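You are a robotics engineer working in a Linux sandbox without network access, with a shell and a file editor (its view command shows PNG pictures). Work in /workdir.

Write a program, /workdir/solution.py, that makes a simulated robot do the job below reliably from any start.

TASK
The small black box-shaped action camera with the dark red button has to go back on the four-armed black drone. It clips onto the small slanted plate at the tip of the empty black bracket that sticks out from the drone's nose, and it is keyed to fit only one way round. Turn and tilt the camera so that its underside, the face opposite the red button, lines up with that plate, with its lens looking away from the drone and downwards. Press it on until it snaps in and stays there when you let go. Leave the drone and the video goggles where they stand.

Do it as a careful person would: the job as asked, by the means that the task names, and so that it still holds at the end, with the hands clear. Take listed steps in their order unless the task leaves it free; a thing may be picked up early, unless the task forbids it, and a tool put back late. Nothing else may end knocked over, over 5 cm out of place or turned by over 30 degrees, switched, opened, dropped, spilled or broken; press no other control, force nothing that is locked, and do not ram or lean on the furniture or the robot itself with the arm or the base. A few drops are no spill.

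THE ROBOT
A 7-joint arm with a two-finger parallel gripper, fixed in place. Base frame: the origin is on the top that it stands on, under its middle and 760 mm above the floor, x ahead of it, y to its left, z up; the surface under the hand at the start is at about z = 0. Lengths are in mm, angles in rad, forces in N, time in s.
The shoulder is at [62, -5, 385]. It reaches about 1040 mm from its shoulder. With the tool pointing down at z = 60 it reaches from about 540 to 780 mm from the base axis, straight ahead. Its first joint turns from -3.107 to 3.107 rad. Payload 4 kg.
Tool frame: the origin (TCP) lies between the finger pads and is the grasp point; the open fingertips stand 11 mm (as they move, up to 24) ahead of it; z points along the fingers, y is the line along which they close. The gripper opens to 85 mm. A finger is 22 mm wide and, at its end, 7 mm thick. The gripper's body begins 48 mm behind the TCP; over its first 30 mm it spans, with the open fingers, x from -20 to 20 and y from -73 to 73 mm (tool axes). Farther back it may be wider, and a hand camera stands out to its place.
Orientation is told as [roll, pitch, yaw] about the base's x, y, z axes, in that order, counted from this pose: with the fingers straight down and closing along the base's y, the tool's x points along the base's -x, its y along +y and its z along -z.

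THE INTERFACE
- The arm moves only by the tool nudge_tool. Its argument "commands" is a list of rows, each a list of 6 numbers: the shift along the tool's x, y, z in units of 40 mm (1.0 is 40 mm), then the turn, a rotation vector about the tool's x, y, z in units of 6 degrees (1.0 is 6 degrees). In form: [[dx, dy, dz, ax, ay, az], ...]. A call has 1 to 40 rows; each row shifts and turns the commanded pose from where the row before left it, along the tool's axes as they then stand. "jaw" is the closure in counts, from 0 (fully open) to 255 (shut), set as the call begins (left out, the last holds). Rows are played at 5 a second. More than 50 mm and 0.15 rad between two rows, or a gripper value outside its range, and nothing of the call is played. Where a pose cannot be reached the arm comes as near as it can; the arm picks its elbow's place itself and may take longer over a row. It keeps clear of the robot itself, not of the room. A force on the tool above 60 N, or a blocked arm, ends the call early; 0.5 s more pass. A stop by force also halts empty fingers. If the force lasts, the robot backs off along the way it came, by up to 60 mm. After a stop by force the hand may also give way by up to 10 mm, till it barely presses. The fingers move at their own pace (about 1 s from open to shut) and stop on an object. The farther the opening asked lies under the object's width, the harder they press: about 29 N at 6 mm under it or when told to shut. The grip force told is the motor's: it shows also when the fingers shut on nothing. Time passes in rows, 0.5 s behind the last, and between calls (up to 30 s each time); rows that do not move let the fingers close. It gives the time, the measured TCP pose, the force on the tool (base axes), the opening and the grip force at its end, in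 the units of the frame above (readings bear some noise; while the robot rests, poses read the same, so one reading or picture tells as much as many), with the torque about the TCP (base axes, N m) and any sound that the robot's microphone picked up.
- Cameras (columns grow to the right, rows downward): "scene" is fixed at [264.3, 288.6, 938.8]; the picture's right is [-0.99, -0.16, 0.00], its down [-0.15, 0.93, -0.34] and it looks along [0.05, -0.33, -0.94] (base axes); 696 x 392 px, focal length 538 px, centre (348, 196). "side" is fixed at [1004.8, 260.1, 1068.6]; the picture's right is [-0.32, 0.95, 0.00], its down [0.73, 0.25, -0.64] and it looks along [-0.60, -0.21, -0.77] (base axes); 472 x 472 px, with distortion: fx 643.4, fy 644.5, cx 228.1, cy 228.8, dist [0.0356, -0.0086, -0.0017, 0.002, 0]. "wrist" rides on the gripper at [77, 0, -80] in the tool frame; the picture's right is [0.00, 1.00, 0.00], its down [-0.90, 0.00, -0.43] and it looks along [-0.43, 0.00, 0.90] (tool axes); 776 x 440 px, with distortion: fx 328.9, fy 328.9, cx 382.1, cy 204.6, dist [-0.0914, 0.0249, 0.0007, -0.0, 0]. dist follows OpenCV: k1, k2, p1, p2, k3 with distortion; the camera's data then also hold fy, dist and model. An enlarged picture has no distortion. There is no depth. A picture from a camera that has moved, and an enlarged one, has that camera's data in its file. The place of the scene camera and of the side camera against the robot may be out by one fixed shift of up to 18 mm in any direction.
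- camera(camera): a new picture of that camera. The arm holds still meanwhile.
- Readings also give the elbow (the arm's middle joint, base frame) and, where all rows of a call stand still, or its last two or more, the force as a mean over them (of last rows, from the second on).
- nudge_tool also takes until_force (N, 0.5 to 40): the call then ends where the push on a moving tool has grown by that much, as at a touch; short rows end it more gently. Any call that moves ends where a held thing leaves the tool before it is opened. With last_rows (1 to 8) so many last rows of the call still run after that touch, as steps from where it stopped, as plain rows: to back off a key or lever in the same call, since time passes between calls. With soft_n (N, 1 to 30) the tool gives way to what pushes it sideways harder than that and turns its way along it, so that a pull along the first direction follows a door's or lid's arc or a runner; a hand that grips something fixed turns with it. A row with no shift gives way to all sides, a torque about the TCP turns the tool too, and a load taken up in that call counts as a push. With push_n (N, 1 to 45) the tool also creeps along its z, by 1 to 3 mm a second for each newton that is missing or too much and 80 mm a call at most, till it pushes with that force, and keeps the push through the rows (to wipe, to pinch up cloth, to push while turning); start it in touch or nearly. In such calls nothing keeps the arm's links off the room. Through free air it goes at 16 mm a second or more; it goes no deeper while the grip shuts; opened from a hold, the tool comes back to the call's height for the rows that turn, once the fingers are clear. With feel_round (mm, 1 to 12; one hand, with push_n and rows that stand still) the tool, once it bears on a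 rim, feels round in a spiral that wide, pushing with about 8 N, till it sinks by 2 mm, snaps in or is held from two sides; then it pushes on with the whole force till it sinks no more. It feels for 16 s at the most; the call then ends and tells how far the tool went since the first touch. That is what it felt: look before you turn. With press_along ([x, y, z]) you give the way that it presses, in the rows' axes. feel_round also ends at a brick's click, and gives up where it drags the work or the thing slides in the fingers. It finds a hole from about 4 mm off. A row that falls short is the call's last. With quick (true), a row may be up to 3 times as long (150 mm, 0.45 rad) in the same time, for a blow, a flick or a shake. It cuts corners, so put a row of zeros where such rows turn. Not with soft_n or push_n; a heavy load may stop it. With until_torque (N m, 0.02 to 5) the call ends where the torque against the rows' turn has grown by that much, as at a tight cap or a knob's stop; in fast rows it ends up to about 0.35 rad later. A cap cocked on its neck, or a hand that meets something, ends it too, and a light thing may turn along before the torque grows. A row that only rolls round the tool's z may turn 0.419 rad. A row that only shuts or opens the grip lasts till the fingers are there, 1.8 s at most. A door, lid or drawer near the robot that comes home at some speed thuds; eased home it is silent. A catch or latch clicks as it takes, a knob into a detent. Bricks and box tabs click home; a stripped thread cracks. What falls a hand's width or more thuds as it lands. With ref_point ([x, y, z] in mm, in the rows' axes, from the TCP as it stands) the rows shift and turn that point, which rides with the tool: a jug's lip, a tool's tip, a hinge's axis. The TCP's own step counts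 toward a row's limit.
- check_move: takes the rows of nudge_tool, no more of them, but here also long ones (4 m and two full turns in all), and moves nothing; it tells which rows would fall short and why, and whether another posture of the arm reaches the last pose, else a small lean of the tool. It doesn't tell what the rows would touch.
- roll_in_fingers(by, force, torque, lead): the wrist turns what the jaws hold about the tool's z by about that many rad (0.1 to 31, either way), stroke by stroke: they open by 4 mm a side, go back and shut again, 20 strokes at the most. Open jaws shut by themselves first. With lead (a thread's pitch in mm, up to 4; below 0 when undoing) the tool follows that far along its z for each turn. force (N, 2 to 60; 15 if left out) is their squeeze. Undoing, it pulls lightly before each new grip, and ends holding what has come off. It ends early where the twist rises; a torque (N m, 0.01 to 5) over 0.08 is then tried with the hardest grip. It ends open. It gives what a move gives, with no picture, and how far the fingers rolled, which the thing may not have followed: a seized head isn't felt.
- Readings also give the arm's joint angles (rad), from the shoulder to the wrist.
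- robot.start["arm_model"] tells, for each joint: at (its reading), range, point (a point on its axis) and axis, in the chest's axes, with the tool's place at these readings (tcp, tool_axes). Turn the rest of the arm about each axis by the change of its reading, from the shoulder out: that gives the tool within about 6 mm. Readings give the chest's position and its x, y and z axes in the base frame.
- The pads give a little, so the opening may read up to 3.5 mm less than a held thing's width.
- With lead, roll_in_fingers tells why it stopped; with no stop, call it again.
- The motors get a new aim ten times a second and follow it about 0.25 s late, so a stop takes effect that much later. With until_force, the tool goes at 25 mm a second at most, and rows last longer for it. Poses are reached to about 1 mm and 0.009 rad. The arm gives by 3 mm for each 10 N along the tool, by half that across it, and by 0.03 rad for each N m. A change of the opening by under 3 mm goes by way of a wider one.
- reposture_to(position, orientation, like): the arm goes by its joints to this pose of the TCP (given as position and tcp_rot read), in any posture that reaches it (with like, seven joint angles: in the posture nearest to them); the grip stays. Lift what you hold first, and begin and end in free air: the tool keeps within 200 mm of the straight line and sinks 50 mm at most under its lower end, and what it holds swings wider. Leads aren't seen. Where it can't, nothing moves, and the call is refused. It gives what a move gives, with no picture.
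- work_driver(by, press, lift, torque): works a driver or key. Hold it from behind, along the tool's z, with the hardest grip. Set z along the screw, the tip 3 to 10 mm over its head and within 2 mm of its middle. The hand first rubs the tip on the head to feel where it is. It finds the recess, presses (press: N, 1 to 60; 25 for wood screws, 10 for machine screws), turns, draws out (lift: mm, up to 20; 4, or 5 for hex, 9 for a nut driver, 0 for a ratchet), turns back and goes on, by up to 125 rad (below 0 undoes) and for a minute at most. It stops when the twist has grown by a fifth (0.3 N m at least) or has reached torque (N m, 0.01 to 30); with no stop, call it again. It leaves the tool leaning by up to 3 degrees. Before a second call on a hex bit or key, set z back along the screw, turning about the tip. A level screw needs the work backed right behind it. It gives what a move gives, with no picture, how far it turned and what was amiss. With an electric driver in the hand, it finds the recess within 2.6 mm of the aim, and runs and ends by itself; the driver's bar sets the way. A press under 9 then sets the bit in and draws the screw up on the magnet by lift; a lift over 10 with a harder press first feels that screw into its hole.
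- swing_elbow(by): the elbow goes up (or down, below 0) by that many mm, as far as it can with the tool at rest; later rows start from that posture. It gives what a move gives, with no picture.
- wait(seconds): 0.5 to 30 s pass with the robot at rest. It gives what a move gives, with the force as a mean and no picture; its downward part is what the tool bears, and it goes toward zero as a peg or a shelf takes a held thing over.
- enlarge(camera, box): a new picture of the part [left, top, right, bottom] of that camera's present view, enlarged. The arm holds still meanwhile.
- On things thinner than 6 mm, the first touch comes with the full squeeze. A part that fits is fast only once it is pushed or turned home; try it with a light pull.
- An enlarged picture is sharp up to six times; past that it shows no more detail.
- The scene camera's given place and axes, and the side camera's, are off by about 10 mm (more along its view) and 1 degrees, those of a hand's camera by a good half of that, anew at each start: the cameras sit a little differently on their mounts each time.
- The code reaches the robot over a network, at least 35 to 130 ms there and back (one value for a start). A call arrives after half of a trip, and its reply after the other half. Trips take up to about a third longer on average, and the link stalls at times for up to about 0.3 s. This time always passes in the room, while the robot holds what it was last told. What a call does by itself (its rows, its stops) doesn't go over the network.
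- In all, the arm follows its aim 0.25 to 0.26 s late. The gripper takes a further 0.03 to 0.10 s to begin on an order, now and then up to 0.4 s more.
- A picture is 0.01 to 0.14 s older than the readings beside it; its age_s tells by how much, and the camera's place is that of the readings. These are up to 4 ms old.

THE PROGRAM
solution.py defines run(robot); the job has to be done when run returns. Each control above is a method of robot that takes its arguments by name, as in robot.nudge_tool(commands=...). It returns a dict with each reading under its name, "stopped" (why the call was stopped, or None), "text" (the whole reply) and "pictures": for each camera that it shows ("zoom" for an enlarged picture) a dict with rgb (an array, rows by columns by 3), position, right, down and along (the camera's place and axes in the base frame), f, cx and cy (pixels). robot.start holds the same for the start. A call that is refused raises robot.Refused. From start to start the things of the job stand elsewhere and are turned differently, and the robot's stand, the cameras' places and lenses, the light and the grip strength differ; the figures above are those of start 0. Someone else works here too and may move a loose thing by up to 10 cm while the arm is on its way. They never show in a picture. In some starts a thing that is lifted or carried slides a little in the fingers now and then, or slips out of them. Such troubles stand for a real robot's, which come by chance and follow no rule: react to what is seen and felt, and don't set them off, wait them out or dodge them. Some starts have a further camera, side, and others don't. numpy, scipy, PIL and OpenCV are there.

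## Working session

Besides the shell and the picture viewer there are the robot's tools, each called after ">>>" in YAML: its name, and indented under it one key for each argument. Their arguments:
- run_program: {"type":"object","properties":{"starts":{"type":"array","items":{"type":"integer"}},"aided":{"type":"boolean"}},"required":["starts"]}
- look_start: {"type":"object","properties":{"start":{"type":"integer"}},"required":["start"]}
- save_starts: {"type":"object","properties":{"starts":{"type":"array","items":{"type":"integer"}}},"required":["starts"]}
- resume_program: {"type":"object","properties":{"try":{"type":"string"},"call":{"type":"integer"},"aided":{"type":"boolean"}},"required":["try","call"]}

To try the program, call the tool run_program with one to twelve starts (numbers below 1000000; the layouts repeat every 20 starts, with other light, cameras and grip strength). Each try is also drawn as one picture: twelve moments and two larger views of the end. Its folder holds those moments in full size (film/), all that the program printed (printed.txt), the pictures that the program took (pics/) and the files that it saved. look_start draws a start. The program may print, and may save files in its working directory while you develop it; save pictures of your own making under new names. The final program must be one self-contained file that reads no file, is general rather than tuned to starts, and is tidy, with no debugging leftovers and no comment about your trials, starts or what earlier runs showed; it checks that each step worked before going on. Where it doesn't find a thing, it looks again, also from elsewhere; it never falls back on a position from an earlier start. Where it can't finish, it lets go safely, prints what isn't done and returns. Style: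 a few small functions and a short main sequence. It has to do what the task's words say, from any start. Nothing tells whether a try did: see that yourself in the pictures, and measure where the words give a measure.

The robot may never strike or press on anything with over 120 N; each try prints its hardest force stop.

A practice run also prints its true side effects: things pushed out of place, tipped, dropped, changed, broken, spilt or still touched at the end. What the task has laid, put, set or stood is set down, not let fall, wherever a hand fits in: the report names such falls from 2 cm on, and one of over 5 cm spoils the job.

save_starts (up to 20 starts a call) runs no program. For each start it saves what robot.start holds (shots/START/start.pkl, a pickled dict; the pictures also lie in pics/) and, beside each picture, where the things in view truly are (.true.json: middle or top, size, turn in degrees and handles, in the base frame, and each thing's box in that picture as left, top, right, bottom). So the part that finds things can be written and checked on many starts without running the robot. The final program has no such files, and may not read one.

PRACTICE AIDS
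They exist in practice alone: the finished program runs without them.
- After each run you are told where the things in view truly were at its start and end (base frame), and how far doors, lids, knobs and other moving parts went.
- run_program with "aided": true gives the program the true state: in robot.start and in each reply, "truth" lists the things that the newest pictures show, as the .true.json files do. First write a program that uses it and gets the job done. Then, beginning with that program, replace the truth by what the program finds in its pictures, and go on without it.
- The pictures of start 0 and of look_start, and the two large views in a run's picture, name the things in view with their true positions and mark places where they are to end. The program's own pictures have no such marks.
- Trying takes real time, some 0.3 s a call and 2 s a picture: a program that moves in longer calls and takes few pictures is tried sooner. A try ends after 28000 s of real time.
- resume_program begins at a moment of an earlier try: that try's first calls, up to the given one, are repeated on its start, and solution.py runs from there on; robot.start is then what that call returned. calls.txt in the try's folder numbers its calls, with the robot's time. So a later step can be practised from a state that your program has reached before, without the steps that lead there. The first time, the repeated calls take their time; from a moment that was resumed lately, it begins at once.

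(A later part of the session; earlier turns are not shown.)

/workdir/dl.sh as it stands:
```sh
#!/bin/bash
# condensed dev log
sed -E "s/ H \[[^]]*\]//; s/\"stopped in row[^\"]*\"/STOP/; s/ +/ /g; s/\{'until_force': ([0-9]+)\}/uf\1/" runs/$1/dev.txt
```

View /workdir/runs/014_start37/film.png

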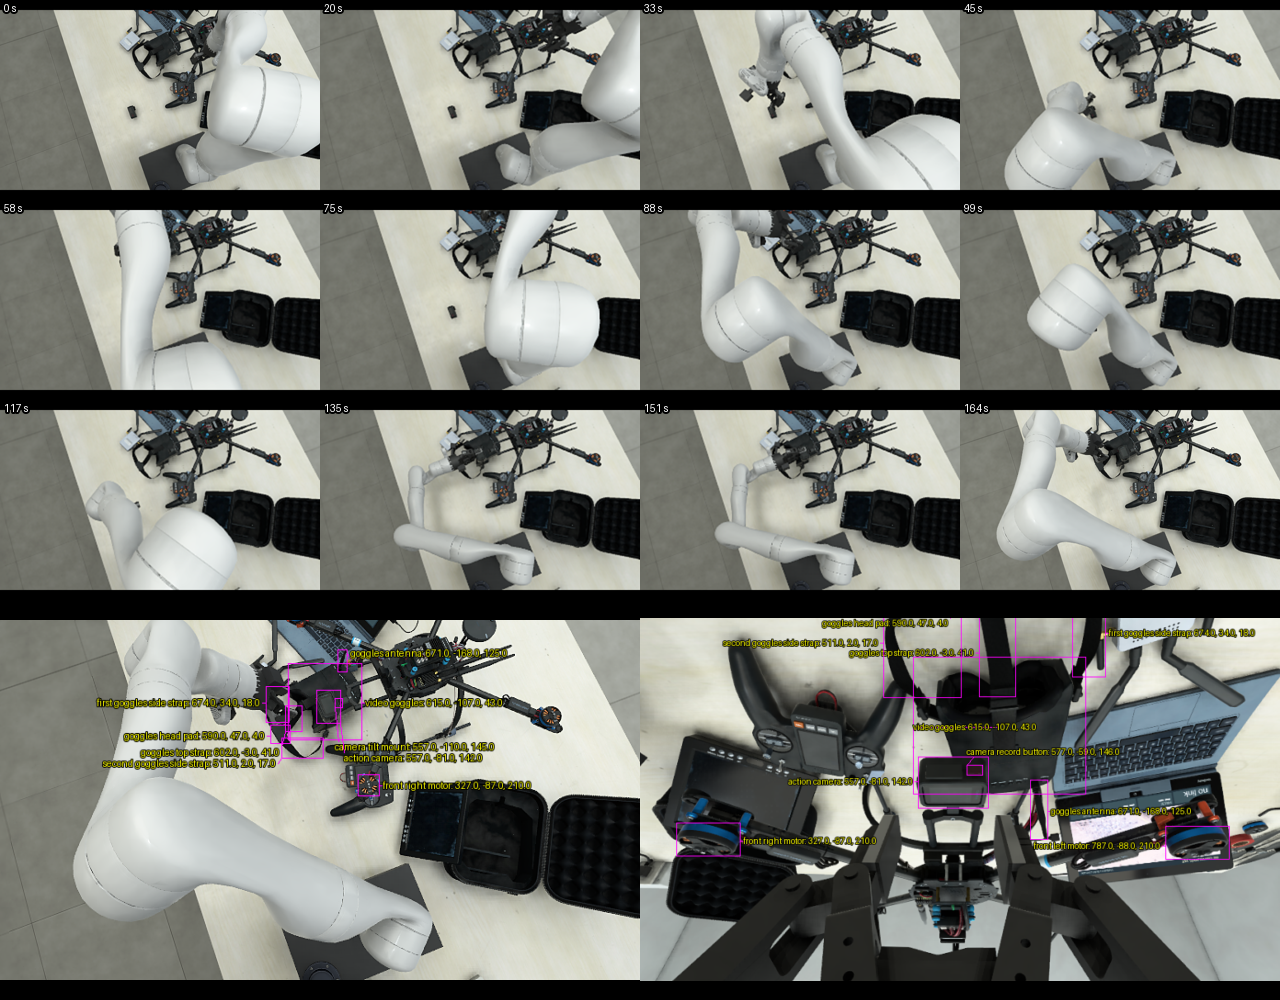

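>>> run_program:
  starts: [40,41,42,43,44,45,46,47,48,49]

```text
start 40: the program ran to its end; ended at 165 s after 71 calls; force stops 0; side effects: none; picture: runs/015_start40/film.png
truly, at the start (base frame, mm): camera tilt mount middle [557.0, -110.0, 145.0], turned to -0.0 degrees (shut 0.0, open 45.0); goggles top strap middle [602.0, -3.0, 41.0]; front left motor middle [787.0, -88.0, 210.0], turned to -0.0 degrees (shut 0.0, open 360.0); goggles head pad middle [590.0, 47.0, 4.0], turned -171.0 degrees; camera power button middle [384.0, 180.0, 24.0], slid to -0.0 (shut 0.0, open 1.0); first goggles side strap middle [674.0, 34.0, 18.0]; front right motor middle [327.0, -87.0, 210.0], turned to -0.0 degrees (shut 0.0, open 360.0); second goggles side strap middle [511.0, 2.0, 17.0]; camera record button middle [330.0, 180.0, 46.0], slid to -0.0 (shut 0.0, open 1.0); action camera middle [350.0, 175.0, 23.0], turned 0.0 degrees; video receiver middle [756.0, 40.0, 10.0], turned -156.0 degrees; second receiver stub antenna middle [721.0, -13.0, 12.0], turned to -0.0 degrees (shut 0.0, open 90.0); goggles antenna middle [671.0, -168.0, 125.0], turned -170.0 degrees; video goggles middle [615.0, -107.0, 43.0], turned -170.0 degrees; transmitter calibrate button middle [407.0, -94.0, 57.0], slid to -0.0 (shut 0.0, open 1.0); transmitter beeper button middle [393.0, -90.0, 57.0], slid to -0.0 (shut 0.0, open 1.0)
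truly, at the end (base frame, mm): camera tilt mount middle [557.0, -110.0, 145.0], turned to -0.0 degrees (shut 0.0, open 45.0); camera record button middle [577.0, -59.0, 146.0], slid to -0.0 (shut 0.0, open 1.0); action camera middle [557.0, -81.0, 142.0], turned 180.0 degrees; camera power button middle [523.0, -81.0, 146.0], slid to -0.0 (shut 0.0, open 1.0); goggles top strap middle [602.0, -3.0, 41.0]; second goggles side strap middle [511.0, 2.0, 17.0]; front right motor middle [327.0, -87.0, 210.0], turned to 0.0 degrees (shut 0.0, open 360.0); goggles head pad middle [590.0, 47.0, 4.0], turned -171.0 degrees; front left motor middle [787.0, -88.0, 210.0], turned to 0.0 degrees (shut 0.0, open 360.0); goggles antenna middle [671.0, -168.0, 125.0], turned -170.0 degrees; video goggles middle [615.0, -107.0, 43.0], turned -170.0 degrees; first goggles side strap middle [674.0, 34.0, 18.0]; goggles menu button middle [614.0, -175.0, 83.0], slid to -0.0 (shut 0.0, open 1.0); goggles band up button middle [626.0, -173.0, 83.0], slid to -0.0 (shut 0.0, open 1.0); goggles channel up button middle [637.0, -170.0, 83.0], slid to -0.0 (shut 0.0, open 1.0); goggles power button middle [649.0, -168.0, 83.0], slid to -0.0 (shut 0.0, open 1.0)
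truly, parts that move: camera tilt mount turns from 0 (shut) to 45 (open) degrees: -0 at the start, -0 to -0 on the way, -0 at the end; front left motor turns from 0 (shut) to 360 (open) degrees: -0 at the start, -0 to -0 on the way, 0 at the end; camera power button slides from 0 (shut) to 1 (open) mm: -0 at the start, -0 to -0 on the way, -0 at the end; front right motor turns from 0 (shut) to 360 (open) degrees: -0 at the start, -0 to -0 on the way, 0 at the end; camera record button slides from 0 (shut) to 1 (open) mm: -0 at the start, -0 to -0 on the way, -0 at the end; second receiver stub antenna turns from 0 (shut) to 90 (open) degrees: -0 at the start, -0 to -0 on the way, -0 at the end; transmitter calibrate button slides from 0 (shut) to 1 (open) mm: -0 at the start, -0 to -0 on the way, -0 at the end; transmitter beeper button slides from 0 (shut) to 1 (open) mm: -0 at the start, -0 to -0 on the way, -0 at the end
The camera is on the drone.

start 41: the program ran to its end; ended at 168 s after 71 calls; force stops 0; side effects: none; picture: runs/015_start41/film.png
truly, at the start (base frame, mm): camera tilt mount middle [557.0, -110.0, 145.0], turned to -0.0 degrees (shut 0.0, open 45.0); drone bind button middle [506.0, -272.0, 204.0], slid to -0.0 (shut 0.0, open 1.0); front right motor middle [327.0, -87.0, 210.0], turned to -0.0 degrees (shut 0.0, open 360.0); front left motor middle [787.0, -88.0, 210.0], turned to -0.0 degrees (shut 0.0, open 360.0); goggles antenna middle [671.0, -168.0, 125.0], turned -170.0 degrees; quadcopter drone middle [553.0, -323.0, 134.0], turned 180.0 degrees; goggles channel down button middle [580.0, -181.0, 83.0], slid to -0.0 (shut 0.0, open 1.0); goggles band down button middle [595.0, -178.0, 83.0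], slid to -0.0 (shut 0.0, open 1.0); throttle stick middle [430.0, -142.0, 68.0], turned to -25.0 degrees (shut -25.0, open 25.0); gps mast middle [555.0, -426.0, 290.0], turned to -0.0 degrees (shut 0.0, open 80.0); transmitter calibrate button middle [407.0, -94.0, 57.0], slid to -0.0 (shut 0.0, open 1.0); video goggles middle [615.0, -107.0, 43.0], turned -170.0 degrees; yaw gimbal middle [427.0, -151.0, 52.0], turned to 0.0 degrees (shut 0.0, open 25.0); transmitter mode switch middle [421.0, -194.0, 61.0], turned to -22.0 degrees (shut -22.0, open 22.0); transmitter beeper button middle [393.0, -90.0, 57.0], slid to -0.0 (shut 0.0, open 1.0); transmitter bind button middle [380.0, -86.0, 57.0], slid to -0.0 (shut 0.0, open 1.0)
truly, at the end (base frame, mm): camera tilt mount middle [557.0, -110.0, 145.0], turned to -0.0 degrees (shut 0.0, open 45.0); camera record button middle [577.0, -59.0, 146.0], slid to -0.0 (shut 0.0, open 1.0); action camera middle [557.0, -81.0, 142.0], turned -180.0 degrees; camera power button middle [523.0, -81.0, 146.0], slid to -0.0 (shut 0.0, open 1.0); goggles top strap middle [602.0, -3.0, 41.0]; second goggles side strap middle [511.0, 2.0, 17.0]; front right motor middle [327.0, -87.0, 210.0], turned to 0.0 degrees (shut 0.0, open 360.0); goggles head pad middle [590.0, 47.0, 4.0], turned -171.0 degrees; front left motor middle [787.0, -87.0, 210.0], turned to 0.0 degrees (shut 0.0, open 360.0); goggles antenna middle [671.0, -168.0, 125.0], turned -170.0 degrees; video goggles middle [615.0, -107.0, 43.0], turned -170.0 degrees; first goggles side strap middle [674.0, 34.0, 18.0]; goggles menu button middle [614.0, -175.0, 83.0], slid to -0.0 (shut 0.0, open 1.0); goggles band up button middle [626.0, -173.0, 83.0], slid to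 -0.0 (shut 0.0, open 1.0); goggles channel up button middle [637.0, -170.0, 83.0], slid to -0.0 (shut 0.0, open 1.0); transmitter calibrate button middle [407.0, -94.0, 57.0], slid to -0.0 (shut 0.0, open 1.0)
truly, parts that move: camera tilt mount turns from 0 (shut) to 45 (open) degrees: -0 at the start, -0 to -0 on the way, -0 at the end; drone bind button slides from 0 (shut) to 1 (open) mm: -0 at the start, -0 to -0 on the way, -0 at the end; front right motor turns from 0 (shut) to 360 (open) degrees: -0 at the start, -0 to -0 on the way, 0 at the end; front left motor turns from 0 (shut) to 360 (open) degrees: -0 at the start, -0 to -0 on the way, 0 at the end; goggles channel down button slides from 0 (shut) to 1 (open) mm: -0 at the start, -0 to -0 on the way, -0 at the end; goggles band down button slides from 0 (shut) to 1 (open) mm: -0 at the start, -0 to -0 on the way, -0 at the end; throttle stick turns from -25 (shut) to 25 (open) degrees: -25 at the start, -25 to -25 on the way, -25 at the end; gps mast turns from 0 (shut) to 80 (open) degrees: -0 at the start, -0 to -0 on the way, -0 at the end
The camera is on the drone.

start 42: the program ran to its end; ended at 194 s after 86 calls; force stops 0; side effects: none; picture: runs/015_start42/film.png
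truly, at the start (base frame, mm): camera tilt mount middle [557.0, -110.0, 145.0], turned to -0.0 degrees (shut 0.0, open 45.0); front right motor middle [327.0, -87.0, 210.0], turned to -0.0 degrees (shut 0.0, open 360.0); camera record button middle [330.0, 180.0, 46.0], slid to -0.0 (shut 0.0, open 1.0); camera power button middle [384.0, 180.0, 24.0], slid to -0.0 (shut 0.0, open 1.0); transmitter beeper button middle [393.0, -90.0, 57.0], slid to -0.0 (shut 0.0, open 1.0); transmitter calibrate button middle [407.0, -94.0, 57.0], slid to -0.0 (shut 0.0, open 1.0); transmitter bind button middle [380.0, -86.0, 57.0], slid to -0.0 (shut 0.0, open 1.0); transmitter power button middle [367.0, -82.0, 57.0], slid to -0.0 (shut 0.0, open 1.0); action camera middle [350.0, 175.0, 23.0], turned 0.0 degrees; second goggles side strap middle [511.0, 2.0, 17.0]; goggles top strap middle [602.0, -3.0, 41.0]; throttle stick middle [430.0, -142.0, 68.0], turned to -25.0 degrees (shut -25.0, open 25.0); pitch stick middle [314.0, -117.0, 70.0], turned to 0.0 degrees (shut 0.0, open 25.0); goggles head pad middle [590.0, 47.0, 4.0], turned -171.0 degrees; drone bind button middle [506.0, -272.0, 204.0], slid to -0.0 (shut 0.0, open 1.0); yaw gimbal middle [427.0, -151.0, 52.0], turned to 0.0 degrees (shut 0.0, open 25.0)
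truly, at the end (base frame, mm): camera tilt mount middle [557.0, -110.0, 145.0], turned to 0.8 degrees (shut 0.0, open 45.0); camera record button middle [577.0, -59.0, 147.0], slid to -0.0 (shut 0.0, open 1.0); action camera middle [557.0, -81.0, 142.0], turned 180.0 degrees; camera power button middle [523.0, -81.0, 147.0], slid to -0.0 (shut 0.0, open 1.0); goggles top strap middle [602.0, -3.0, 41.0]; second goggles side strap middle [511.0, 2.0, 17.0]; front right motor middle [327.0, -87.0, 210.0], turned to 0.0 degrees (shut 0.0, open 360.0); goggles head pad middle [590.0, 47.0, 4.0], turned -171.0 degrees; front left motor middle [787.0, -88.0, 210.0], turned to 0.0 degrees (shut 0.0, open 360.0); goggles antenna middle [671.0, -168.0, 125.0], turned -170.0 degrees; video goggles middle [615.0, -107.0, 43.0], turned -170.0 degrees; first goggles side strap middle [674.0, 34.0, 18.0]; goggles menu button middle [614.0, -175.0, 83.0], slid to -0.0 (shut 0.0, open 1.0); goggles band up button middle [626.0, -173.0, 83.0], slid to -0.0 (shut 0.0, open 1.0); goggles channel up button middle [637.0, -170.0, 83.0], slid to -0.0 (shut 0.0, open 1.0); transmitter calibrate button middle [407.0, -94.0, 57.0], slid to -0.0 (shut 0.0, open 1.0)
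truly, parts that move: camera tilt mount turns from 0 (shut) to 45 (open) degrees: -0 at the start, -0 to 1 on the way, 0.8 at the end; front right motor turns from 0 (shut) to 360 (open) degrees: -0 at the start, -0 to -0 on the way, 0 at the end; camera record button slides from 0 (shut) to 1 (open) mm: -0 at the start, -0 to -0 on the way, -0 at the end; camera power button slides from 0 (shut) to 1 (open) mm: -0 at the start, -0 to -0 on the way, -0 at the end; transmitter beeper button slides from 0 (shut) to 1 (open) mm: -0 at the start, -0 to -0 on the way, -0 at the end; transmitter calibrate button slides from 0 (shut) to 1 (open) mm: -0 at the start, -0 to -0 on the way, -0 at the end; transmitter bind button slides from 0 (shut) to 1 (open) mm: -0 at the start, -0 to -0 on the way, -0 at the end; transmitter power button slides from 0 (shut) to 1 (open) mm: -0 at the start, -0 to -0 on the way, -0 at the end
The camera is on the drone.

start 43: the program ran to its end; ended at 159 s after 68 calls; force stops 0; side effects: none; picture: runs/015_start43/film.png
truly, at the start (base frame, mm): camera tilt mount middle [557.0, -110.0, 145.0], turned to -0.0 degrees (shut 0.0, open 45.0); goggles top strap middle [602.0, -3.0, 41.0]; front left motor middle [787.0, -87.0, 210.0], turned to -0.0 degrees (shut 0.0, open 360.0); front right motor middle [327.0, -87.0, 210.0], turned to -0.0 degrees (shut 0.0, open 360.0); goggles antenna middle [671.0, -168.0, 125.0], turned -170.0 degrees; second goggles side strap middle [511.0, 3.0, 17.0]; goggles head pad middle [590.0, 47.0, 4.0], turned -170.0 degrees; video goggles middle [615.0, -107.0, 43.0], turned -170.0 degrees; goggles band down button middle [595.0, -178.0, 83.0], slid to -0.0 (shut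 0.0, open 1.0); goggles menu button middle [614.0, -174.0, 83.0], slid to -0.0 (shut 0.0, open 1.0); goggles band up button middle [626.0, -172.0, 83.0], slid to -0.0 (shut 0.0, open 1.0); goggles channel up button middle [637.0, -170.0, 83.0], slid to -0.0 (shut 0.0, open 1.0); first goggles side strap middle [674.0, 34.0, 18.0]; transmitter calibrate button middle [407.0, -94.0, 57.0], slid to -0.0 (shut 0.0, open 1.0); goggles search button middle [683.0, -160.0, 83.0], slid to -0.0 (shut 0.0, open 1.0); throttle stick middle [430.0, -142.0, 68.0], turned to -25.0 degrees (shut -25.0, open 25.0)
truly, at the end (base frame, mm): camera tilt mount middle [557.0, -110.0, 145.0], turned to -0.0 degrees (shut 0.0, open 45.0); camera record button middle [577.0, -59.0, 146.0], slid to -0.0 (shut 0.0, open 1.0); action camera middle [557.0, -81.0, 142.0], turned -180.0 degrees; camera power button middle [523.0, -81.0, 146.0], slid to -0.0 (shut 0.0, open 1.0); goggles top strap middle [602.0, -3.0, 41.0]; second goggles side strap middle [511.0, 3.0, 17.0]; front right motor middle [327.0, -87.0, 210.0], turned to 0.0 degrees (shut 0.0, open 360.0); goggles head pad middle [590.0, 47.0, 4.0], turned -170.0 degrees; front left motor middle [787.0, -87.0, 210.0], turned to 0.0 degrees (shut 0.0, open 360.0); goggles antenna middle [671.0, -168.0, 125.0], turned -170.0 degrees; video goggles middle [615.0, -107.0, 43.0], turned -170.0 degrees; first goggles side strap middle [674.0, 34.0, 18.0]; goggles menu button middle [614.0, -174.0, 83.0], slid to -0.0 (shut 0.0, open 1.0); goggles band up button middle [626.0, -172.0, 83.0], slid to -0.0 (shut 0.0, open 1.0); goggles channel up button middle [637.0, -170.0, 83.0], slid to -0.0 (shut 0.0, open 1.0); goggles power button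 middle [649.0, -167.0, 83.0], slid to -0.0 (shut 0.0, open 1.0)
truly, parts that move: camera tilt mount turns from 0 (shut) to 45 (open) degrees: -0 at the start, -0 to -0 on the way, -0 at the end; front left motor turns from 0 (shut) to 360 (open) degrees: -0 at the start, -0 to -0 on the way, 0 at the end; front right motor turns from 0 (shut) to 360 (open) degrees: -0 at the start, -0 to -0 on the way, 0 at the end; goggles band down button slides from 0 (shut) to 1 (open) mm: -0 at the start, -0 to -0 on the way, -0 at the end; goggles menu button slides from 0 (shut) to 1 (open) mm: -0 at the start, -0 to -0 on the way, -0 at the end; goggles band up button slides from 0 (shut) to 1 (open) mm: -0 at the start, -0 to -0 on the way, -0 at the end; goggles channel up button slides from 0 (shut) to 1 (open) mm: -0 at the start, -0 to -0 on the way, -0 at the end; transmitter calibrate button slides from 0 (shut) to 1 (open) mm: -0 at the start, -0 to -0 on the way, -0 at the end
The camera is on the drone.

start 44: the program ran to its end; ended at 174 s after 76 calls; force stops 0; side effects: none; picture: runs/015_start44/film.png
truly, at the start (base frame, mm): camera tilt mount middle [507.0, -110.0, 145.0], turned to -0.0 degrees (shut 0.0, open 45.0); drone bind button middle [456.0, -272.0, 204.0], slid to -0.0 (shut 0.0, open 1.0); quadcopter drone middle [503.0, -323.0, 134.0], turned 180.0 degrees; gps mast middle [505.0, -426.0, 290.0], turned to -0.0 degrees (shut 0.0, open 80.0); goggles antenna middle [621.0, -168.0, 125.0], turned -170.0 degrees; goggles channel down button middle [530.0, -181.0, 83.0], slid to -0.0 (shut 0.0, open 1.0); goggles band down button middle [545.0, -178.0, 83.0], slid to -0.0 (shut 0.0, open 1.0); front left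 motor middle [737.0, -88.0, 210.0], turned to -0.0 degrees (shut 0.0, open 360.0); front right motor middle [277.0, -87.0, 210.0], turned to -0.0 degrees (shut 0.0, open 360.0); inner telemetry antenna middle [469.0, -442.0, 212.0], turned to 0.0 degrees (shut 0.0, open 90.0); outer telemetry antenna middle [448.0, -443.0, 212.0], turned to 0.0 degrees (shut 0.0, open 90.0); video goggles middle [565.0, -107.0, 43.0], turned -170.0 degrees; throttle stick middle [380.0, -142.0, 68.0], turned to -25.0 degrees (shut -25.0, open 25.0); transmitter mode switch middle [371.0, -194.0, 61.0], turned to -22.0 degrees (shut -22.0, open 22.0); yaw gimbal middle [377.0, -151.0, 52.0], turned to 0.0 degrees (shut 0.0, open 25.0); transmitter volume knob middle [349.0, -196.0, 56.0], turned to 0.0 degrees (shut 0.0, open 240.0)
truly, at the end (base frame, mm): camera tilt mount middle [507.0, -110.0, 145.0], turned to -0.0 degrees (shut 0.0, open 45.0); camera record button middle [527.0, -59.0, 146.0], slid to -0.0 (shut 0.0, open 1.0); action camera middle [507.0, -81.0, 142.0], turned 180.0 degrees; camera power button middle [473.0, -81.0, 146.0], slid to -0.0 (shut 0.0, open 1.0); goggles top strap middle [552.0, -3.0, 41.0]; second goggles side strap middle [461.0, 2.0, 17.0]; goggles head pad middle [540.0, 47.0, 4.0], turned -171.0 degrees; front right motor middle [277.0, -87.0, 210.0], turned to 0.0 degrees (shut 0.0, open 360.0); front left motor middle [737.0, -88.0, 210.0], turned to 0.0 degrees (shut 0.0, open 360.0); goggles antenna middle [621.0, -168.0, 125.0], turned -170.0 degrees; video goggles middle [565.0, -107.0, 43.0], turned -170.0 degrees; first goggles side strap middle [624.0, 34.0, 18.0]; goggles menu button middle [564.0, -175.0, 83.0], slid to -0.0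 (shut 0.0, open 1.0); goggles band up button middle [576.0, -173.0, 83.0], slid to -0.0 (shut 0.0, open 1.0); goggles channel up button middle [587.0, -170.0, 83.0], slid to -0.0 (shut 0.0, open 1.0); goggles power button middle [599.0, -168.0, 83.0], slid to -0.0 (shut 0.0, open 1.0)
truly, parts that move: camera tilt mount turns from 0 (shut) to 45 (open) degrees: -0 at the start, -0 to -0 on the way, -0 at the end; drone bind button slides from 0 (shut) to 1 (open) mm: -0 at the start, -0 to -0 on the way, -0 at the end; gps mast turns from 0 (shut) to 80 (open) degrees: -0 at the start, -0 to -0 on the way, -0 at the end; goggles channel down button slides from 0 (shut) to 1 (open) mm: -0 at the start, -0 to -0 on the way, -0 at the end; goggles band down button slides from 0 (shut) to 1 (open) mm: -0 at the start, -0 to -0 on the way, -0 at the end; front left motor turns from 0 (shut) to 360 (open) degrees: -0 at the start, -0 to -0 on the way, 0 at the end; front right motor turns from 0 (shut) to 360 (open) degrees: -0 at the start, -0 to -0 on the way, 0 at the end; inner telemetry antenna turns from 0 (shut) to 90 (open) degrees: 0 at the start, 0 to 0 on the way, 0 at the end
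The camera is on the drone.

start 45: the program ran to its end; ended at 172 s after 71 calls; force stops 0; side effects: none; picture: runs/015_start45/film.png
truly, at the start (base frame, mm): camera tilt mount middle [557.0, -110.0, 145.0], turned to -0.0 degrees (shut 0.0, open 45.0); drone bind button middle [506.0, -272.0, 204.0], slid to -0.0 (shut 0.0, open 1.0); outer telemetry antenna middle [498.0, -443.0, 212.0], turned to 0.0 degrees (shut 0.0, open 90.0); gps mast middle [555.0, -426.0, 290.0], turned to -0.0 degrees (shut 0.0, open 80.0); inner telemetry antenna middle [519.0, -442.0, 212.0], turned to 0.0 degrees (shut 0.0, open 90.0); rear right motor middle [327.0, -547.0, 210.0], turned to -0.0 degrees (shut 0.0, open 360.0); front right motor middle [327.0, -87.0, 210.0], turned to -0.0 degrees (shut 0.0, open 360.0); quadcopter drone middle [553.0, -323.0, 134.0], turned 180.0 degrees; transmitter volume knob middle [399.0, -196.0, 56.0], turned to 0.0 degrees (shut 0.0, open 240.0); field monitor middle [194.0, -246.0, 62.0], turned 148.0 degrees; transmitter backlight switch middle [303.0, -161.0, 60.0], turned to -22.0 degrees (shut -22.0, open 22.0); pitch stick middle [314.0, -117.0, 70.0], turned to 0.0 degrees (shut 0.0, open 25.0); throttle stick middle [430.0, -142.0, 68.0], turned to -25.0 degrees (shut -25.0, open 25.0); monitor volume down button middle [268.0, -219.0, 25.0], slid to -0.0 (shut 0.0, open 1.0); monitor volume up button middle [257.0, -211.0, 25.0], slid to -0.0 (shut 0.0, open 1.0); yaw gimbal middle [427.0, -151.0, 52.0], turned to 0.0 degrees (shut 0.0, open 25.0)
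truly, at the end (base frame, mm): camera tilt mount middle [557.0, -110.0, 145.0], turned to 0.8 degrees (shut 0.0, open 45.0); camera record button middle [577.0, -59.0, 147.0], slid to -0.0 (shut 0.0, open 1.0); action camera middle [557.0, -81.0, 142.0], turned 180.0 degrees; camera power button middle [523.0, -81.0, 147.0], slid to -0.0 (shut 0.0, open 1.0); goggles top strap middle [602.0, -3.0, 41.0]; second goggles side strap middle [511.0, 2.0, 17.0]; front right motor middle [327.0, -87.0, 210.0], turned to -0.0 degrees (shut 0.0, open 360.0); goggles head pad middle [590.0, 47.0, 4.0], turned -171.0 degrees; front left motor middle [787.0, -88.0, 210.0], turned to -0.0 degrees (shut 0.0, open 360.0); goggles antenna middle [671.0, -168.0, 125.0], turned -170.0 degrees; video goggles middle [615.0, -107.0, 43.0], turned -170.0 degrees; first goggles side strap middle [674.0, 34.0, 18.0]; goggles menu button middle [614.0, -175.0, 83.0], slid to -0.0 (shut 0.0, open 1.0); goggles band up button middle [626.0, -173.0, 83.0], slid to -0.0 (shut 0.0, open 1.0); goggles channel up button middle [637.0, -170.0, 83.0], slid to -0.0 (shut 0.0, open 1.0); goggles power button middle [649.0, -168.0, 83.0], slid to -0.0 (shut 0.0, open 1.0)
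truly, parts that move: camera tilt mount turns from 0 (shut) to 45 (open) degrees: -0 at the start, -0 to 0.9 on the way, 0.8 at the end; drone bind button slides from 0 (shut) to 1 (open) mm: -0 at the start, -0 to -0 on the way, -0 at the end; outer telemetry antenna turns from 0 (shut) to 90 (open) degrees: 0 at the start, 0 to 0 on the way, 0 at the end; gps mast turns from 0 (shut) to 80 (open) degrees: -0 at the start, -0 to -0 on the way, -0 at the end; inner telemetry antenna turns from 0 (shut) to 90 (open) degrees: 0 at the start, 0 to 0 on the way, 0 at the end; rear right motor turns from 0 (shut) to 360 (open) degrees: -0 at the start, -0 to -0 on the way, -0 at the end; front right motor turns from 0 (shut) to 360 (open) degrees: -0 at the start, -0 to -0 on the way, -0 at the end; transmitter volume knob turns from 0 (shut) to 240 (open) degrees: 0 at the start, 0 to 0 on the way, 0 at the end
The camera is on the drone.

start 46: the program ran to its end; ended at 174 s after 72 calls; force stops 0; side effects: none; picture: runs/015_start46/film.png
truly, at the start (base frame, mm): camera tilt mount middle [557.0, -110.0, 145.0], turned to -0.0 degrees (shut 0.0, open 45.0); drone bind button middle [506.0, -272.0, 204.0], slid to -0.0 (shut 0.0, open 1.0); gps mast middle [555.0, -426.0, 290.0], turned to -0.0 degrees (shut 0.0, open 80.0); quadcopter drone middle [553.0, -323.0, 134.0], turned 180.0 degrees; drone safety button middle [555.0, -452.0, 302.0], slid to -0.0 (shut 0.0, open 1.0); outer telemetry antenna middle [498.0, -443.0, 212.0], turned to 0.0 degrees (shut 0.0, open 90.0); inner telemetry antenna middle [519.0, -442.0, 212.0], turned to 0.0 degrees (shut 0.0, open 90.0); goggles channel down button middle [580.0, -181.0,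 83.0], slid to -0.0 (shut 0.0, open 1.0); transmitter arm switch middle [410.0, -208.0, 60.0], turned to -22.0 degrees (shut -22.0, open 22.0); goggles band down button middle [595.0, -178.0, 83.0], slid to -0.0 (shut 0.0, open 1.0); transmitter mode switch middle [421.0, -194.0, 61.0], turned to -22.0 degrees (shut -22.0, open 22.0); front right motor middle [327.0, -87.0, 210.0], turned to -0.0 degrees (shut 0.0, open 360.0); transmitter volume knob middle [399.0, -196.0, 56.0], turned to 0.0 degrees (shut 0.0, open 240.0); throttle stick middle [430.0, -142.0, 68.0], turned to -25.0 degrees (shut -25.0, open 25.0); goggles antenna middle [671.0, -168.0, 125.0], turned -170.0 degrees; yaw gimbal middle [427.0, -151.0, 52.0], turned to 0.0 degrees (shut 0.0, open 25.0)
truly, at the end (base frame, mm): camera tilt mount middle [557.0, -110.0, 145.0], turned to -0.0 degrees (shut 0.0, open 45.0); camera record button middle [577.0, -59.0, 146.0], slid to -0.0 (shut 0.0, open 1.0); action camera middle [557.0, -81.0, 142.0], turned 180.0 degrees; camera power button middle [523.0, -81.0, 146.0], slid to -0.0 (shut 0.0, open 1.0); goggles top strap middle [602.0, -3.0, 41.0]; second goggles side strap middle [511.0, 2.0, 17.0]; front right motor middle [327.0, -87.0, 210.0], turned to 0.0 degrees (shut 0.0, open 360.0); goggles head pad middle [590.0, 47.0, 4.0], turned -171.0 degrees; front left motor middle [787.0, -88.0, 210.0], turned to 0.0 degrees (shut 0.0, open 360.0); goggles antenna middle [671.0, -168.0, 125.0], turned -170.0 degrees; video goggles middle [615.0, -107.0, 43.0], turned -170.0 degrees; first goggles side strap middle [674.0, 34.0, 18.0]; goggles menu button middle [614.0, -175.0, 83.0], slid to -0.0 (shut 0.0, open 1.0); goggles band up button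 middle [626.0, -173.0, 83.0], slid to -0.0 (shut 0.0, open 1.0); goggles channel up button middle [637.0, -170.0, 83.0], slid to -0.0 (shut 0.0, open 1.0); goggles power button middle [649.0, -168.0, 83.0], slid to -0.0 (shut 0.0, open 1.0)
truly, parts that move: camera tilt mount turns from 0 (shut) to 45 (open) degrees: -0 at the start, -0 to -0 on the way, -0 at the end; drone bind button slides from 0 (shut) to 1 (open) mm: -0 at the start, -0 to -0 on the way, -0 at the end; gps mast turns from 0 (shut) to 80 (open) degrees: -0 at the start, -0 to -0 on the way, -0 at the end; drone safety button slides from 0 (shut) to 1 (open) mm: -0 at the start, -0 to -0 on the way, -0 at the end; outer telemetry antenna turns from 0 (shut) to 90 (open) degrees: 0 at the start, 0 to 0 on the way, 0 at the end; inner telemetry antenna turns from 0 (shut) to 90 (open) degrees: 0 at the start, 0 to 0 on the way, 0 at the end; goggles channel down button slides from 0 (shut) to 1 (open) mm: -0 at the start, -0 to -0 on the way, -0 at the end; transmitter arm switch turns from -22 (shut) to 22 (open) degrees: -22 at the start, -22 to -22 on the way, -22 at the end
The camera is on the drone.

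start 47: the program ran to its end; ended at 162 s after 72 calls; force stops 0; side effects: none; picture: runs/015_start47/film.png
truly, at the start (base frame, mm): camera tilt mount middle [557.0, -110.0, 145.0], turned to -0.0 degrees (shut 0.0, open 45.0); front right motor middle [327.0, -87.0, 210.0], turned to -0.0 degrees (shut 0.0, open 360.0); camera record button middle [330.0, 180.0, 46.0], slid to -0.0 (shut 0.0, open 1.0); camera power button middle [384.0, 180.0, 24.0], slid to -0.0 (shut 0.0, open 1.0); transmitter beeper button middle [393.0, -90.0, 57.0], slid to -0.0 (shut 0.0, open 1.0); transmitter calibrate button middle [407.0, -94.0, 57.0], slid to -0.0 (shut 0.0, open 1.0); transmitter bind button middle [380.0, -86.0, 57.0], slid to -0.0 (shut 0.0, open 1.0); transmitter power button middle [367.0, -82.0, 57.0], slid to -0.0 (shut 0.0, open 1.0); second goggles side strap middle [511.0, 2.0, 17.0]; action camera middle [350.0, 175.0, 23.0], turned 0.0 degrees; goggles top strap middle [602.0, -3.0, 41.0]; throttle stick middle [430.0, -142.0, 68.0], turned to -25.0 degrees (shut -25.0, open 25.0); pitch stick middle [314.0, -117.0, 70.0], turned to 0.0 degrees (shut 0.0, open 25.0); goggles head pad middle [590.0, 47.0, 4.0], turned -171.0 degrees; yaw gimbal middle [427.0, -151.0, 52.0], turned to 0.0 degrees (shut 0.0, open 25.0); roll gimbal middle [314.0, -117.0, 51.0], turned to -0.0 degrees (shut 0.0, open 25.0)
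truly, at the end (base frame, mm): camera tilt mount middle [557.0, -110.0, 145.0], turned to 0.1 degrees (shut 0.0, open 45.0); camera record button middle [577.0, -59.0, 146.0], slid to -0.0 (shut 0.0, open 1.0); action camera middle [557.0, -81.0, 142.0], turned 180.0 degrees; camera power button middle [523.0, -81.0, 146.0], slid to -0.0 (shut 0.0, open 1.0); goggles top strap middle [602.0, -3.0, 41.0]; second goggles side strap middle [511.0, 2.0, 17.0]; front left motor middle [787.0, -88.0, 210.0], turned to 0.0 degrees (shut 0.0, open 360.0); goggles head pad middle [590.0, 47.0, 4.0], turned -171.0 degrees; front right motor middle [327.0, -87.0, 210.0], turned to 0.0 degrees (shut 0.0, open 360.0); goggles antenna middle [671.0, -168.0, 125.0], turned -170.0 degrees; video goggles middle [615.0, -107.0, 43.0], turned -170.0 degrees; first goggles side strap middle [674.0, 34.0, 18.0]; goggles menu button middle [614.0, -175.0, 83.0], slid to -0.0 (shut 0.0, open 1.0); goggles band up button middle [626.0, -173.0, 83.0], slid to -0.0 (shut 0.0, open 1.0); goggles channel up button middle [637.0, -170.0, 83.0], slid to -0.0 (shut 0.0, open 1.0); goggles power button middle [649.0, -168.0, 83.0], slid to -0.0 (shut 0.0, open 1.0)
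truly, parts that move: camera tilt mount turns from 0 (shut) to 45 (open) degrees: -0 at the start, -0 to 0.1 on the way, 0.1 at the end; front right motor turns from 0 (shut) to 360 (open) degrees: -0 at the start, -0 to -0 on the way, 0 at the end; camera record button slides from 0 (shut) to 1 (open) mm: -0 at the start, -0 to -0 on the way, -0 at the end; camera power button slides from 0 (shut) to 1 (open) mm: -0 at the start, -0 to -0 on the way, -0 at the end; transmitter beeper button slides from 0 (shut) to 1 (open) mm: -0 at the start, -0 to -0 on the way, -0 at the end; transmitter calibrate button slides from 0 (shut) to 1 (open) mm: -0 at the start, -0 to -0 on the way, -0 at the end; transmitter bind button slides from 0 (shut) to 1 (open) mm: -0 at the start, -0 to -0 on the way, -0 at the end; transmitter power button slides from 0 (shut) to 1 (open) mm: -0 at the start, -0 to -0 on the way, -0 at the end
The camera is on the drone.

start 48: the program ran to its end; ended at 167 s after 70 calls; force stops 0; side effects: none; picture: runs/015_start48/film.png
truly, at the start (base frame, mm): camera tilt mount middle [557.0, -110.0, 145.0], turned to -0.0 degrees (shut 0.0, open 45.0); front right motor middle [327.0, -87.0, 210.0], turned to -0.0 degrees (shut 0.0, open 360.0); camera record button middle [330.0, 180.0, 46.0], slid to -0.0 (shut 0.0, open 1.0); camera power button middle [384.0, 180.0, 24.0], slid to -0.0 (shut 0.0, open 1.0); transmitter beeper button middle [393.0, -90.0, 57.0], slid to -0.0 (shut 0.0, open 1.0); transmitter calibrate button middle [407.0, -94.0, 57.0], slid to -0.0 (shut 0.0, open 1.0); transmitter bind button middle [380.0, -86.0, 57.0], slid to -0.0 (shut 0.0, open 1.0); transmitter power button middle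 [367.0, -82.0, 57.0], slid to -0.0 (shut 0.0, open 1.0); second goggles side strap middle [511.0, 2.0, 17.0]; action camera middle [350.0, 175.0, 23.0], turned 0.0 degrees; goggles top strap middle [602.0, -3.0, 41.0]; throttle stick middle [430.0, -142.0, 68.0], turned to -25.0 degrees (shut -25.0, open 25.0); pitch stick middle [314.0, -117.0, 70.0], turned to 0.0 degrees (shut 0.0, open 25.0); goggles head pad middle [590.0, 47.0, 4.0], turned -171.0 degrees; yaw gimbal middle [427.0, -151.0, 52.0], turned to 0.0 degrees (shut 0.0, open 25.0); drone bind button middle [506.0, -272.0, 204.0], slid to -0.0 (shut 0.0, open 1.0)
truly, at the end (base frame, mm): camera tilt mount middle [557.0, -110.0, 145.0], turned to -0.0 degrees (shut 0.0, open 45.0); camera record button middle [577.0, -59.0, 146.0], slid to -0.0 (shut 0.0, open 1.0); action camera middle [557.0, -81.0, 142.0], turned 180.0 degrees; camera power button middle [523.0, -81.0, 146.0], slid to -0.0 (shut 0.0, open 1.0); goggles top strap middle [602.0, -3.0, 41.0]; second goggles side strap middle [511.0, 2.0, 17.0]; front right motor middle [327.0, -87.0, 210.0], turned to 0.0 degrees (shut 0.0, open 360.0); front left motor middle [787.0, -88.0, 210.0], turned to 0.0 degrees (shut 0.0, open 360.0); goggles head pad middle [590.0, 47.0, 4.0], turned -171.0 degrees; goggles antenna middle [671.0, -168.0, 125.0], turned -170.0 degrees; video goggles middle [615.0, -107.0, 43.0], turned -170.0 degrees; first goggles side strap middle [674.0, 34.0, 18.0]; goggles band down button middle [595.0, -178.0, 83.0], slid to -0.0 (shut 0.0, open 1.0); goggles menu button middle [614.0, -175.0, 83.0], slid to -0.0 (shut 0.0, open 1.0); goggles band up button middle [626.0, -173.0, 83.0], slid to -0.0 (shut 0.0, open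 1.0); goggles channel up button middle [637.0, -170.0, 83.0], slid to -0.0 (shut 0.0, open 1.0)
truly, parts that move: camera tilt mount turns from 0 (shut) to 45 (open) degrees: -0 at the start, -0 to -0 on the way, -0 at the end; front right motor turns from 0 (shut) to 360 (open) degrees: -0 at the start, -0 to -0 on the way, 0 at the end; camera record button slides from 0 (shut) to 1 (open) mm: -0 at the start, -0 to -0 on the way, -0 at the end; camera power button slides from 0 (shut) to 1 (open) mm: -0 at the start, -0 to -0 on the way, -0 at the end; transmitter beeper button slides from 0 (shut) to 1 (open) mm: -0 at the start, -0 to -0 on the way, -0 at the end; transmitter calibrate button slides from 0 (shut) to 1 (open) mm: -0 at the start, -0 to -0 on the way, -0 at the end; transmitter bind button slides from 0 (shut) to 1 (open) mm: -0 at the start, -0 to -0 on the way, -0 at the end; transmitter power button slides from 0 (shut) to 1 (open) mm: -0 at the start, -0 to -0 on the way, -0 at the end
The camera is on the drone.

start 49: the program ran to its end; ended at 164 s after 72 calls; force stops 0; side effects: none; picture: runs/015_start49/film.png
truly, at the start (base frame, mm): camera tilt mount middle [557.0, -110.0, 145.0], turned to -0.0 degrees (shut 0.0, open 45.0); front right motor middle [327.0, -87.0, 210.0], turned to -0.0 degrees (shut 0.0, open 360.0); goggles top strap middle [602.0, -3.0, 41.0]; front left motor middle [787.0, -88.0, 210.0], turned to -0.0 degrees (shut 0.0, open 360.0); goggles antenna middle [671.0, -168.0, 125.0], turned -170.0 degrees; second goggles side strap middle [511.0, 2.0, 17.0]; video goggles middle [615.0, -107.0, 43.0], turned -170.0 degrees; throttle stick middle [430.0, -142.0, 68.0],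 turned to -25.0 degrees (shut -25.0, open 25.0); transmitter calibrate button middle [407.0, -94.0, 57.0], slid to -0.0 (shut 0.0, open 1.0); transmitter beeper button middle [393.0, -90.0, 57.0], slid to -0.0 (shut 0.0, open 1.0); goggles search button middle [682.0, -161.0, 83.0], slid to -0.0 (shut 0.0, open 1.0); goggles head pad middle [590.0, 47.0, 4.0], turned -171.0 degrees; yaw gimbal middle [427.0, -151.0, 52.0], turned to 0.0 degrees (shut 0.0, open 25.0); first goggles side strap middle [674.0, 34.0, 18.0]; transmitter mode switch middle [421.0, -194.0, 61.0], turned to -22.0 degrees (shut -22.0, open 22.0); second receiver stub antenna middle [721.0, -13.0, 12.0], turned to -0.0 degrees (shut 0.0, open 90.0)
truly, at the end (base frame, mm): camera tilt mount middle [557.0, -110.0, 145.0], turned to 1.0 degrees (shut 0.0, open 45.0); camera record button middle [577.0, -59.0, 147.0], slid to -0.0 (shut 0.0, open 1.0); action camera middle [557.0, -81.0, 142.0], turned 180.0 degrees; camera power button middle [523.0, -81.0, 147.0], slid to -0.0 (shut 0.0, open 1.0); goggles top strap middle [602.0, -3.0, 41.0]; second goggles side strap middle [511.0, 2.0, 17.0]; front right motor middle [327.0, -87.0, 210.0], turned to 0.0 degrees (shut 0.0, open 360.0); goggles head pad middle [590.0, 47.0, 4.0], turned -171.0 degrees; front left motor middle [787.0, -88.0, 210.0], turned to 0.0 degrees (shut 0.0, open 360.0); goggles antenna middle [671.0, -168.0, 125.0], turned -170.0 degrees; video goggles middle [615.0, -107.0, 43.0], turned -170.0 degrees; first goggles side strap middle [674.0, 34.0, 18.0]; goggles menu button middle [614.0, -175.0, 83.0], slid to -0.0 (shut 0.0, open 1.0); goggles band up button middle [626.0, -173.0, 83.0], slid to -0.0 (shut 0.0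, open 1.0); goggles channel up button middle [637.0, -170.0, 83.0], slid to -0.0 (shut 0.0, open 1.0); goggles power button middle [649.0, -168.0, 83.0], slid to -0.0 (shut 0.0, open 1.0)
truly, parts that move: camera tilt mount turns from 0 (shut) to 45 (open) degrees: -0 at the start, -0 to 1 on the way, 1 at the end; front right motor turns from 0 (shut) to 360 (open) degrees: -0 at the start, -0 to -0 on the way, 0 at the end; front left motor turns from 0 (shut) to 360 (open) degrees: -0 at the start, -0 to -0 on the way, 0 at the end; throttle stick turns from -25 (shut) to 25 (open) degrees: -25 at the start, -25 to -25 on the way, -25 at the end; transmitter calibrate button slides from 0 (shut) to 1 (open) mm: -0 at the start, -0 to -0 on the way, -0 at the end; transmitter beeper button slides from 0 (shut) to 1 (open) mm: -0 at the start, -0 to -0 on the way, -0 at the end; goggles search button slides from 0 (shut) to 1 (open) mm: -0 at the start, -0 to -0 on the way, -0 at the end; yaw gimbal turns from 0 (shut) to 25 (open) degrees: 0 at the start, 0 to 0 on the way, 0 at the end
The camera is on the drone.
```

```bash
cd /workdir && for s in 40 41 42 43 44 45 46 47 48 49; do echo == $s; ./dl.sh 015_start$s | grep -E "held|snap|short|fast|nudge [89]|nudge 1" | cut -c1-170; done
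```

```text
== 40
107.8 held [ 1.4 -0.8 -0.7] 30.8 19.3
126.1 held [-0.2 1.4 3. ] 30.8 19.6
132.7 held [-0.2 1.1 3.2] 30.8 19.8
144.4 nudge 9 uf8 [568.3, -70.1, 144.6] F [0.9, 4.9, -0.2] w 30.8 ['heard: snap']
151.5 fast True [4.96, 2.66, 0.14, -1.53, -3.49] [568.2, -70.1, 144.6]
== 41
112.7 held [ 0.1 -0.7 -0.5] 31.1 30.5
130.3 held [0.9 8.1 4.8] 30.5 30.6
136.3 held [1.4 7.7 4.6] 30.5 31.1
148.6 nudge 9 uf8 [566.9, -64.2, 144.5] F [3.0, 3.3, 1.7] w 30.5 ['heard: snap']
155.5 fast True [1.75, -0.38, -0.51, -2.36, -4.64] [566.7, -64.1, 144.5]
== 42
107.5 held [ 0.7 -0.2 -0.7] 30.9 36.9
124.1 held [-3.8 4. 6.4] 30.9 37.8
134.0 held [-3.5 3.9 6.4] 30.9 38.2
146.5 nudge 8 uf8 [569.4, -68.0, 144.4] F [-0.1, 3.4, -1.6] w 30.9 []
161.3 fast False [0.15, 0.22, 0.01, 0.23, 0.24, -0.29, 0.08, -0.04, 0.25, 0.07] [570.0, -59.7, 144.6]
162.8 held [-3.6 3.9 6.4] 30.9 37.7
172.4 nudge 8 uf8 [571.2, -67.4, 145.1] F [1.3, 5.4, -2.1] w 30.9 ['heard: snap']
181.3 fast True [3.52, 3.73, 1.52, 0.14, -2.11, -4.4] [571.1, -67.4, 144.9]
== 43
104.5 held [ 0.6 -0.8 -0.4] 30.8 28.1
120.9 held [-1.3 -0.5 -1. ] 30.8 27.3
130.7 held [-1.5 -0.6 -1. ] 30.8 28.2
143.3 nudge 9 uf8 [568.2, -71.0, 144.4] F [1.0, 0.1, -0.9] w 30.8 ['heard: snap', STOP]
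146.1 fast True [-0.94, -4.68] [568.2, -70.9, 144.4]
== 44
111.6 held [-0.8 -1.2 -0.6] 30.8 36.8
127.8 held [-0.8 -0.9 -1.2] 30.8 36.9
137.3 held [-0.7 -1.1 -1.2] 30.8 37.0
153.6 nudge 8 uf8 [518.3, -71.2, 144.7] F [-1.4, 6.7, -1.0] w 30.8 ['heard: snap']
161.7 fast True [4.33, 2.75, 2.2, 0.39, -1.91, -5.45] [518.3, -71.2, 144.7]
== 45
117.7 held [ 0.4 -0.7 -0.6] 30.6 31.0
135.7 held [-0.7 6.3 3.9] 30.6 31.0
145.8 held [-0.2 6.1 4.2] 30.6 30.9
154.9 nudge 9 uf8 [569.1, -64.6, 145.4] F [-1.6, 1.8, -0.7] w 30.6 ['heard: snap', STOP]
159.3 fast True [0.31, -1.21, -3.06] [569.1, -64.6, 145.3]
== 46
112.9 held [ 0.4 -1.4 -0.3] 31.3 42.3
130.0 held [-1.1 7.5 9.4] 30.9 42.5
139.3 held [-0.7 6.9 9.2] 30.9 42.2
151.9 nudge 9 uf8 [569.0, -64.8, 144.3] F [-1.7, 5.8, 0.5] w 30.9 ['heard: snap']
160.1 fast True [3.6, 2.26, 2.34, -1.19, -1.68, -3.41] [568.9, -64.7, 144.2]
== 47
104.5 held [ 1.2 -0.5 -0.7] 31.2 31.7
119.3 held [ 1.5 -0.2 -1.3] 30.9 32.0
127.8 held [ 1.5 -0.2 -1.3] 30.9 31.7
140.4 nudge 9 uf8 [567.0, -70.9, 144.7] F [-0.5, 6.7, -2.2] w 30.9 ['heard: snap']
148.8 fast True [6.37, 3.92, 1.86, 0.49, -2.2, -3.18] [567.0, -70.9, 144.8]
== 48
110.4 held [ 0.8 -0.7 -0.4] 30.7 24.3
127.0 held [ 0.2 0.6 -1.1] 30.7 23.1
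136.2 held [ 0.7 -0.1 -0.9] 30.7 23.5
150.7 nudge 8 uf8 [567.5, -70.3, 144.5] F [0.1, 0.6, 0.2] w 30.7 ['heard: snap', STOP]
153.6 fast True [-1.48, -3.66] [567.5, -70.3, 144.5]
== 49
106.2 held [ 1.6 -0.7 -0.8] 30.9 43.7
120.7 held [ 0.1 -0.5 -1.5] 30.9 44.1
130.8 held [ 0.5 -0.3 -1.4] 30.9 43.7
142.5 nudge 8 uf8 [567.3, -70.9, 145.1] F [-1.7, 5.4, 0.7] w 30.9 ['heard: snap']
151.0 fast True [6.03, 4.06, 2.62, 0.41, -2.44, -4.44] [567.3, -71.0, 145.2]
```

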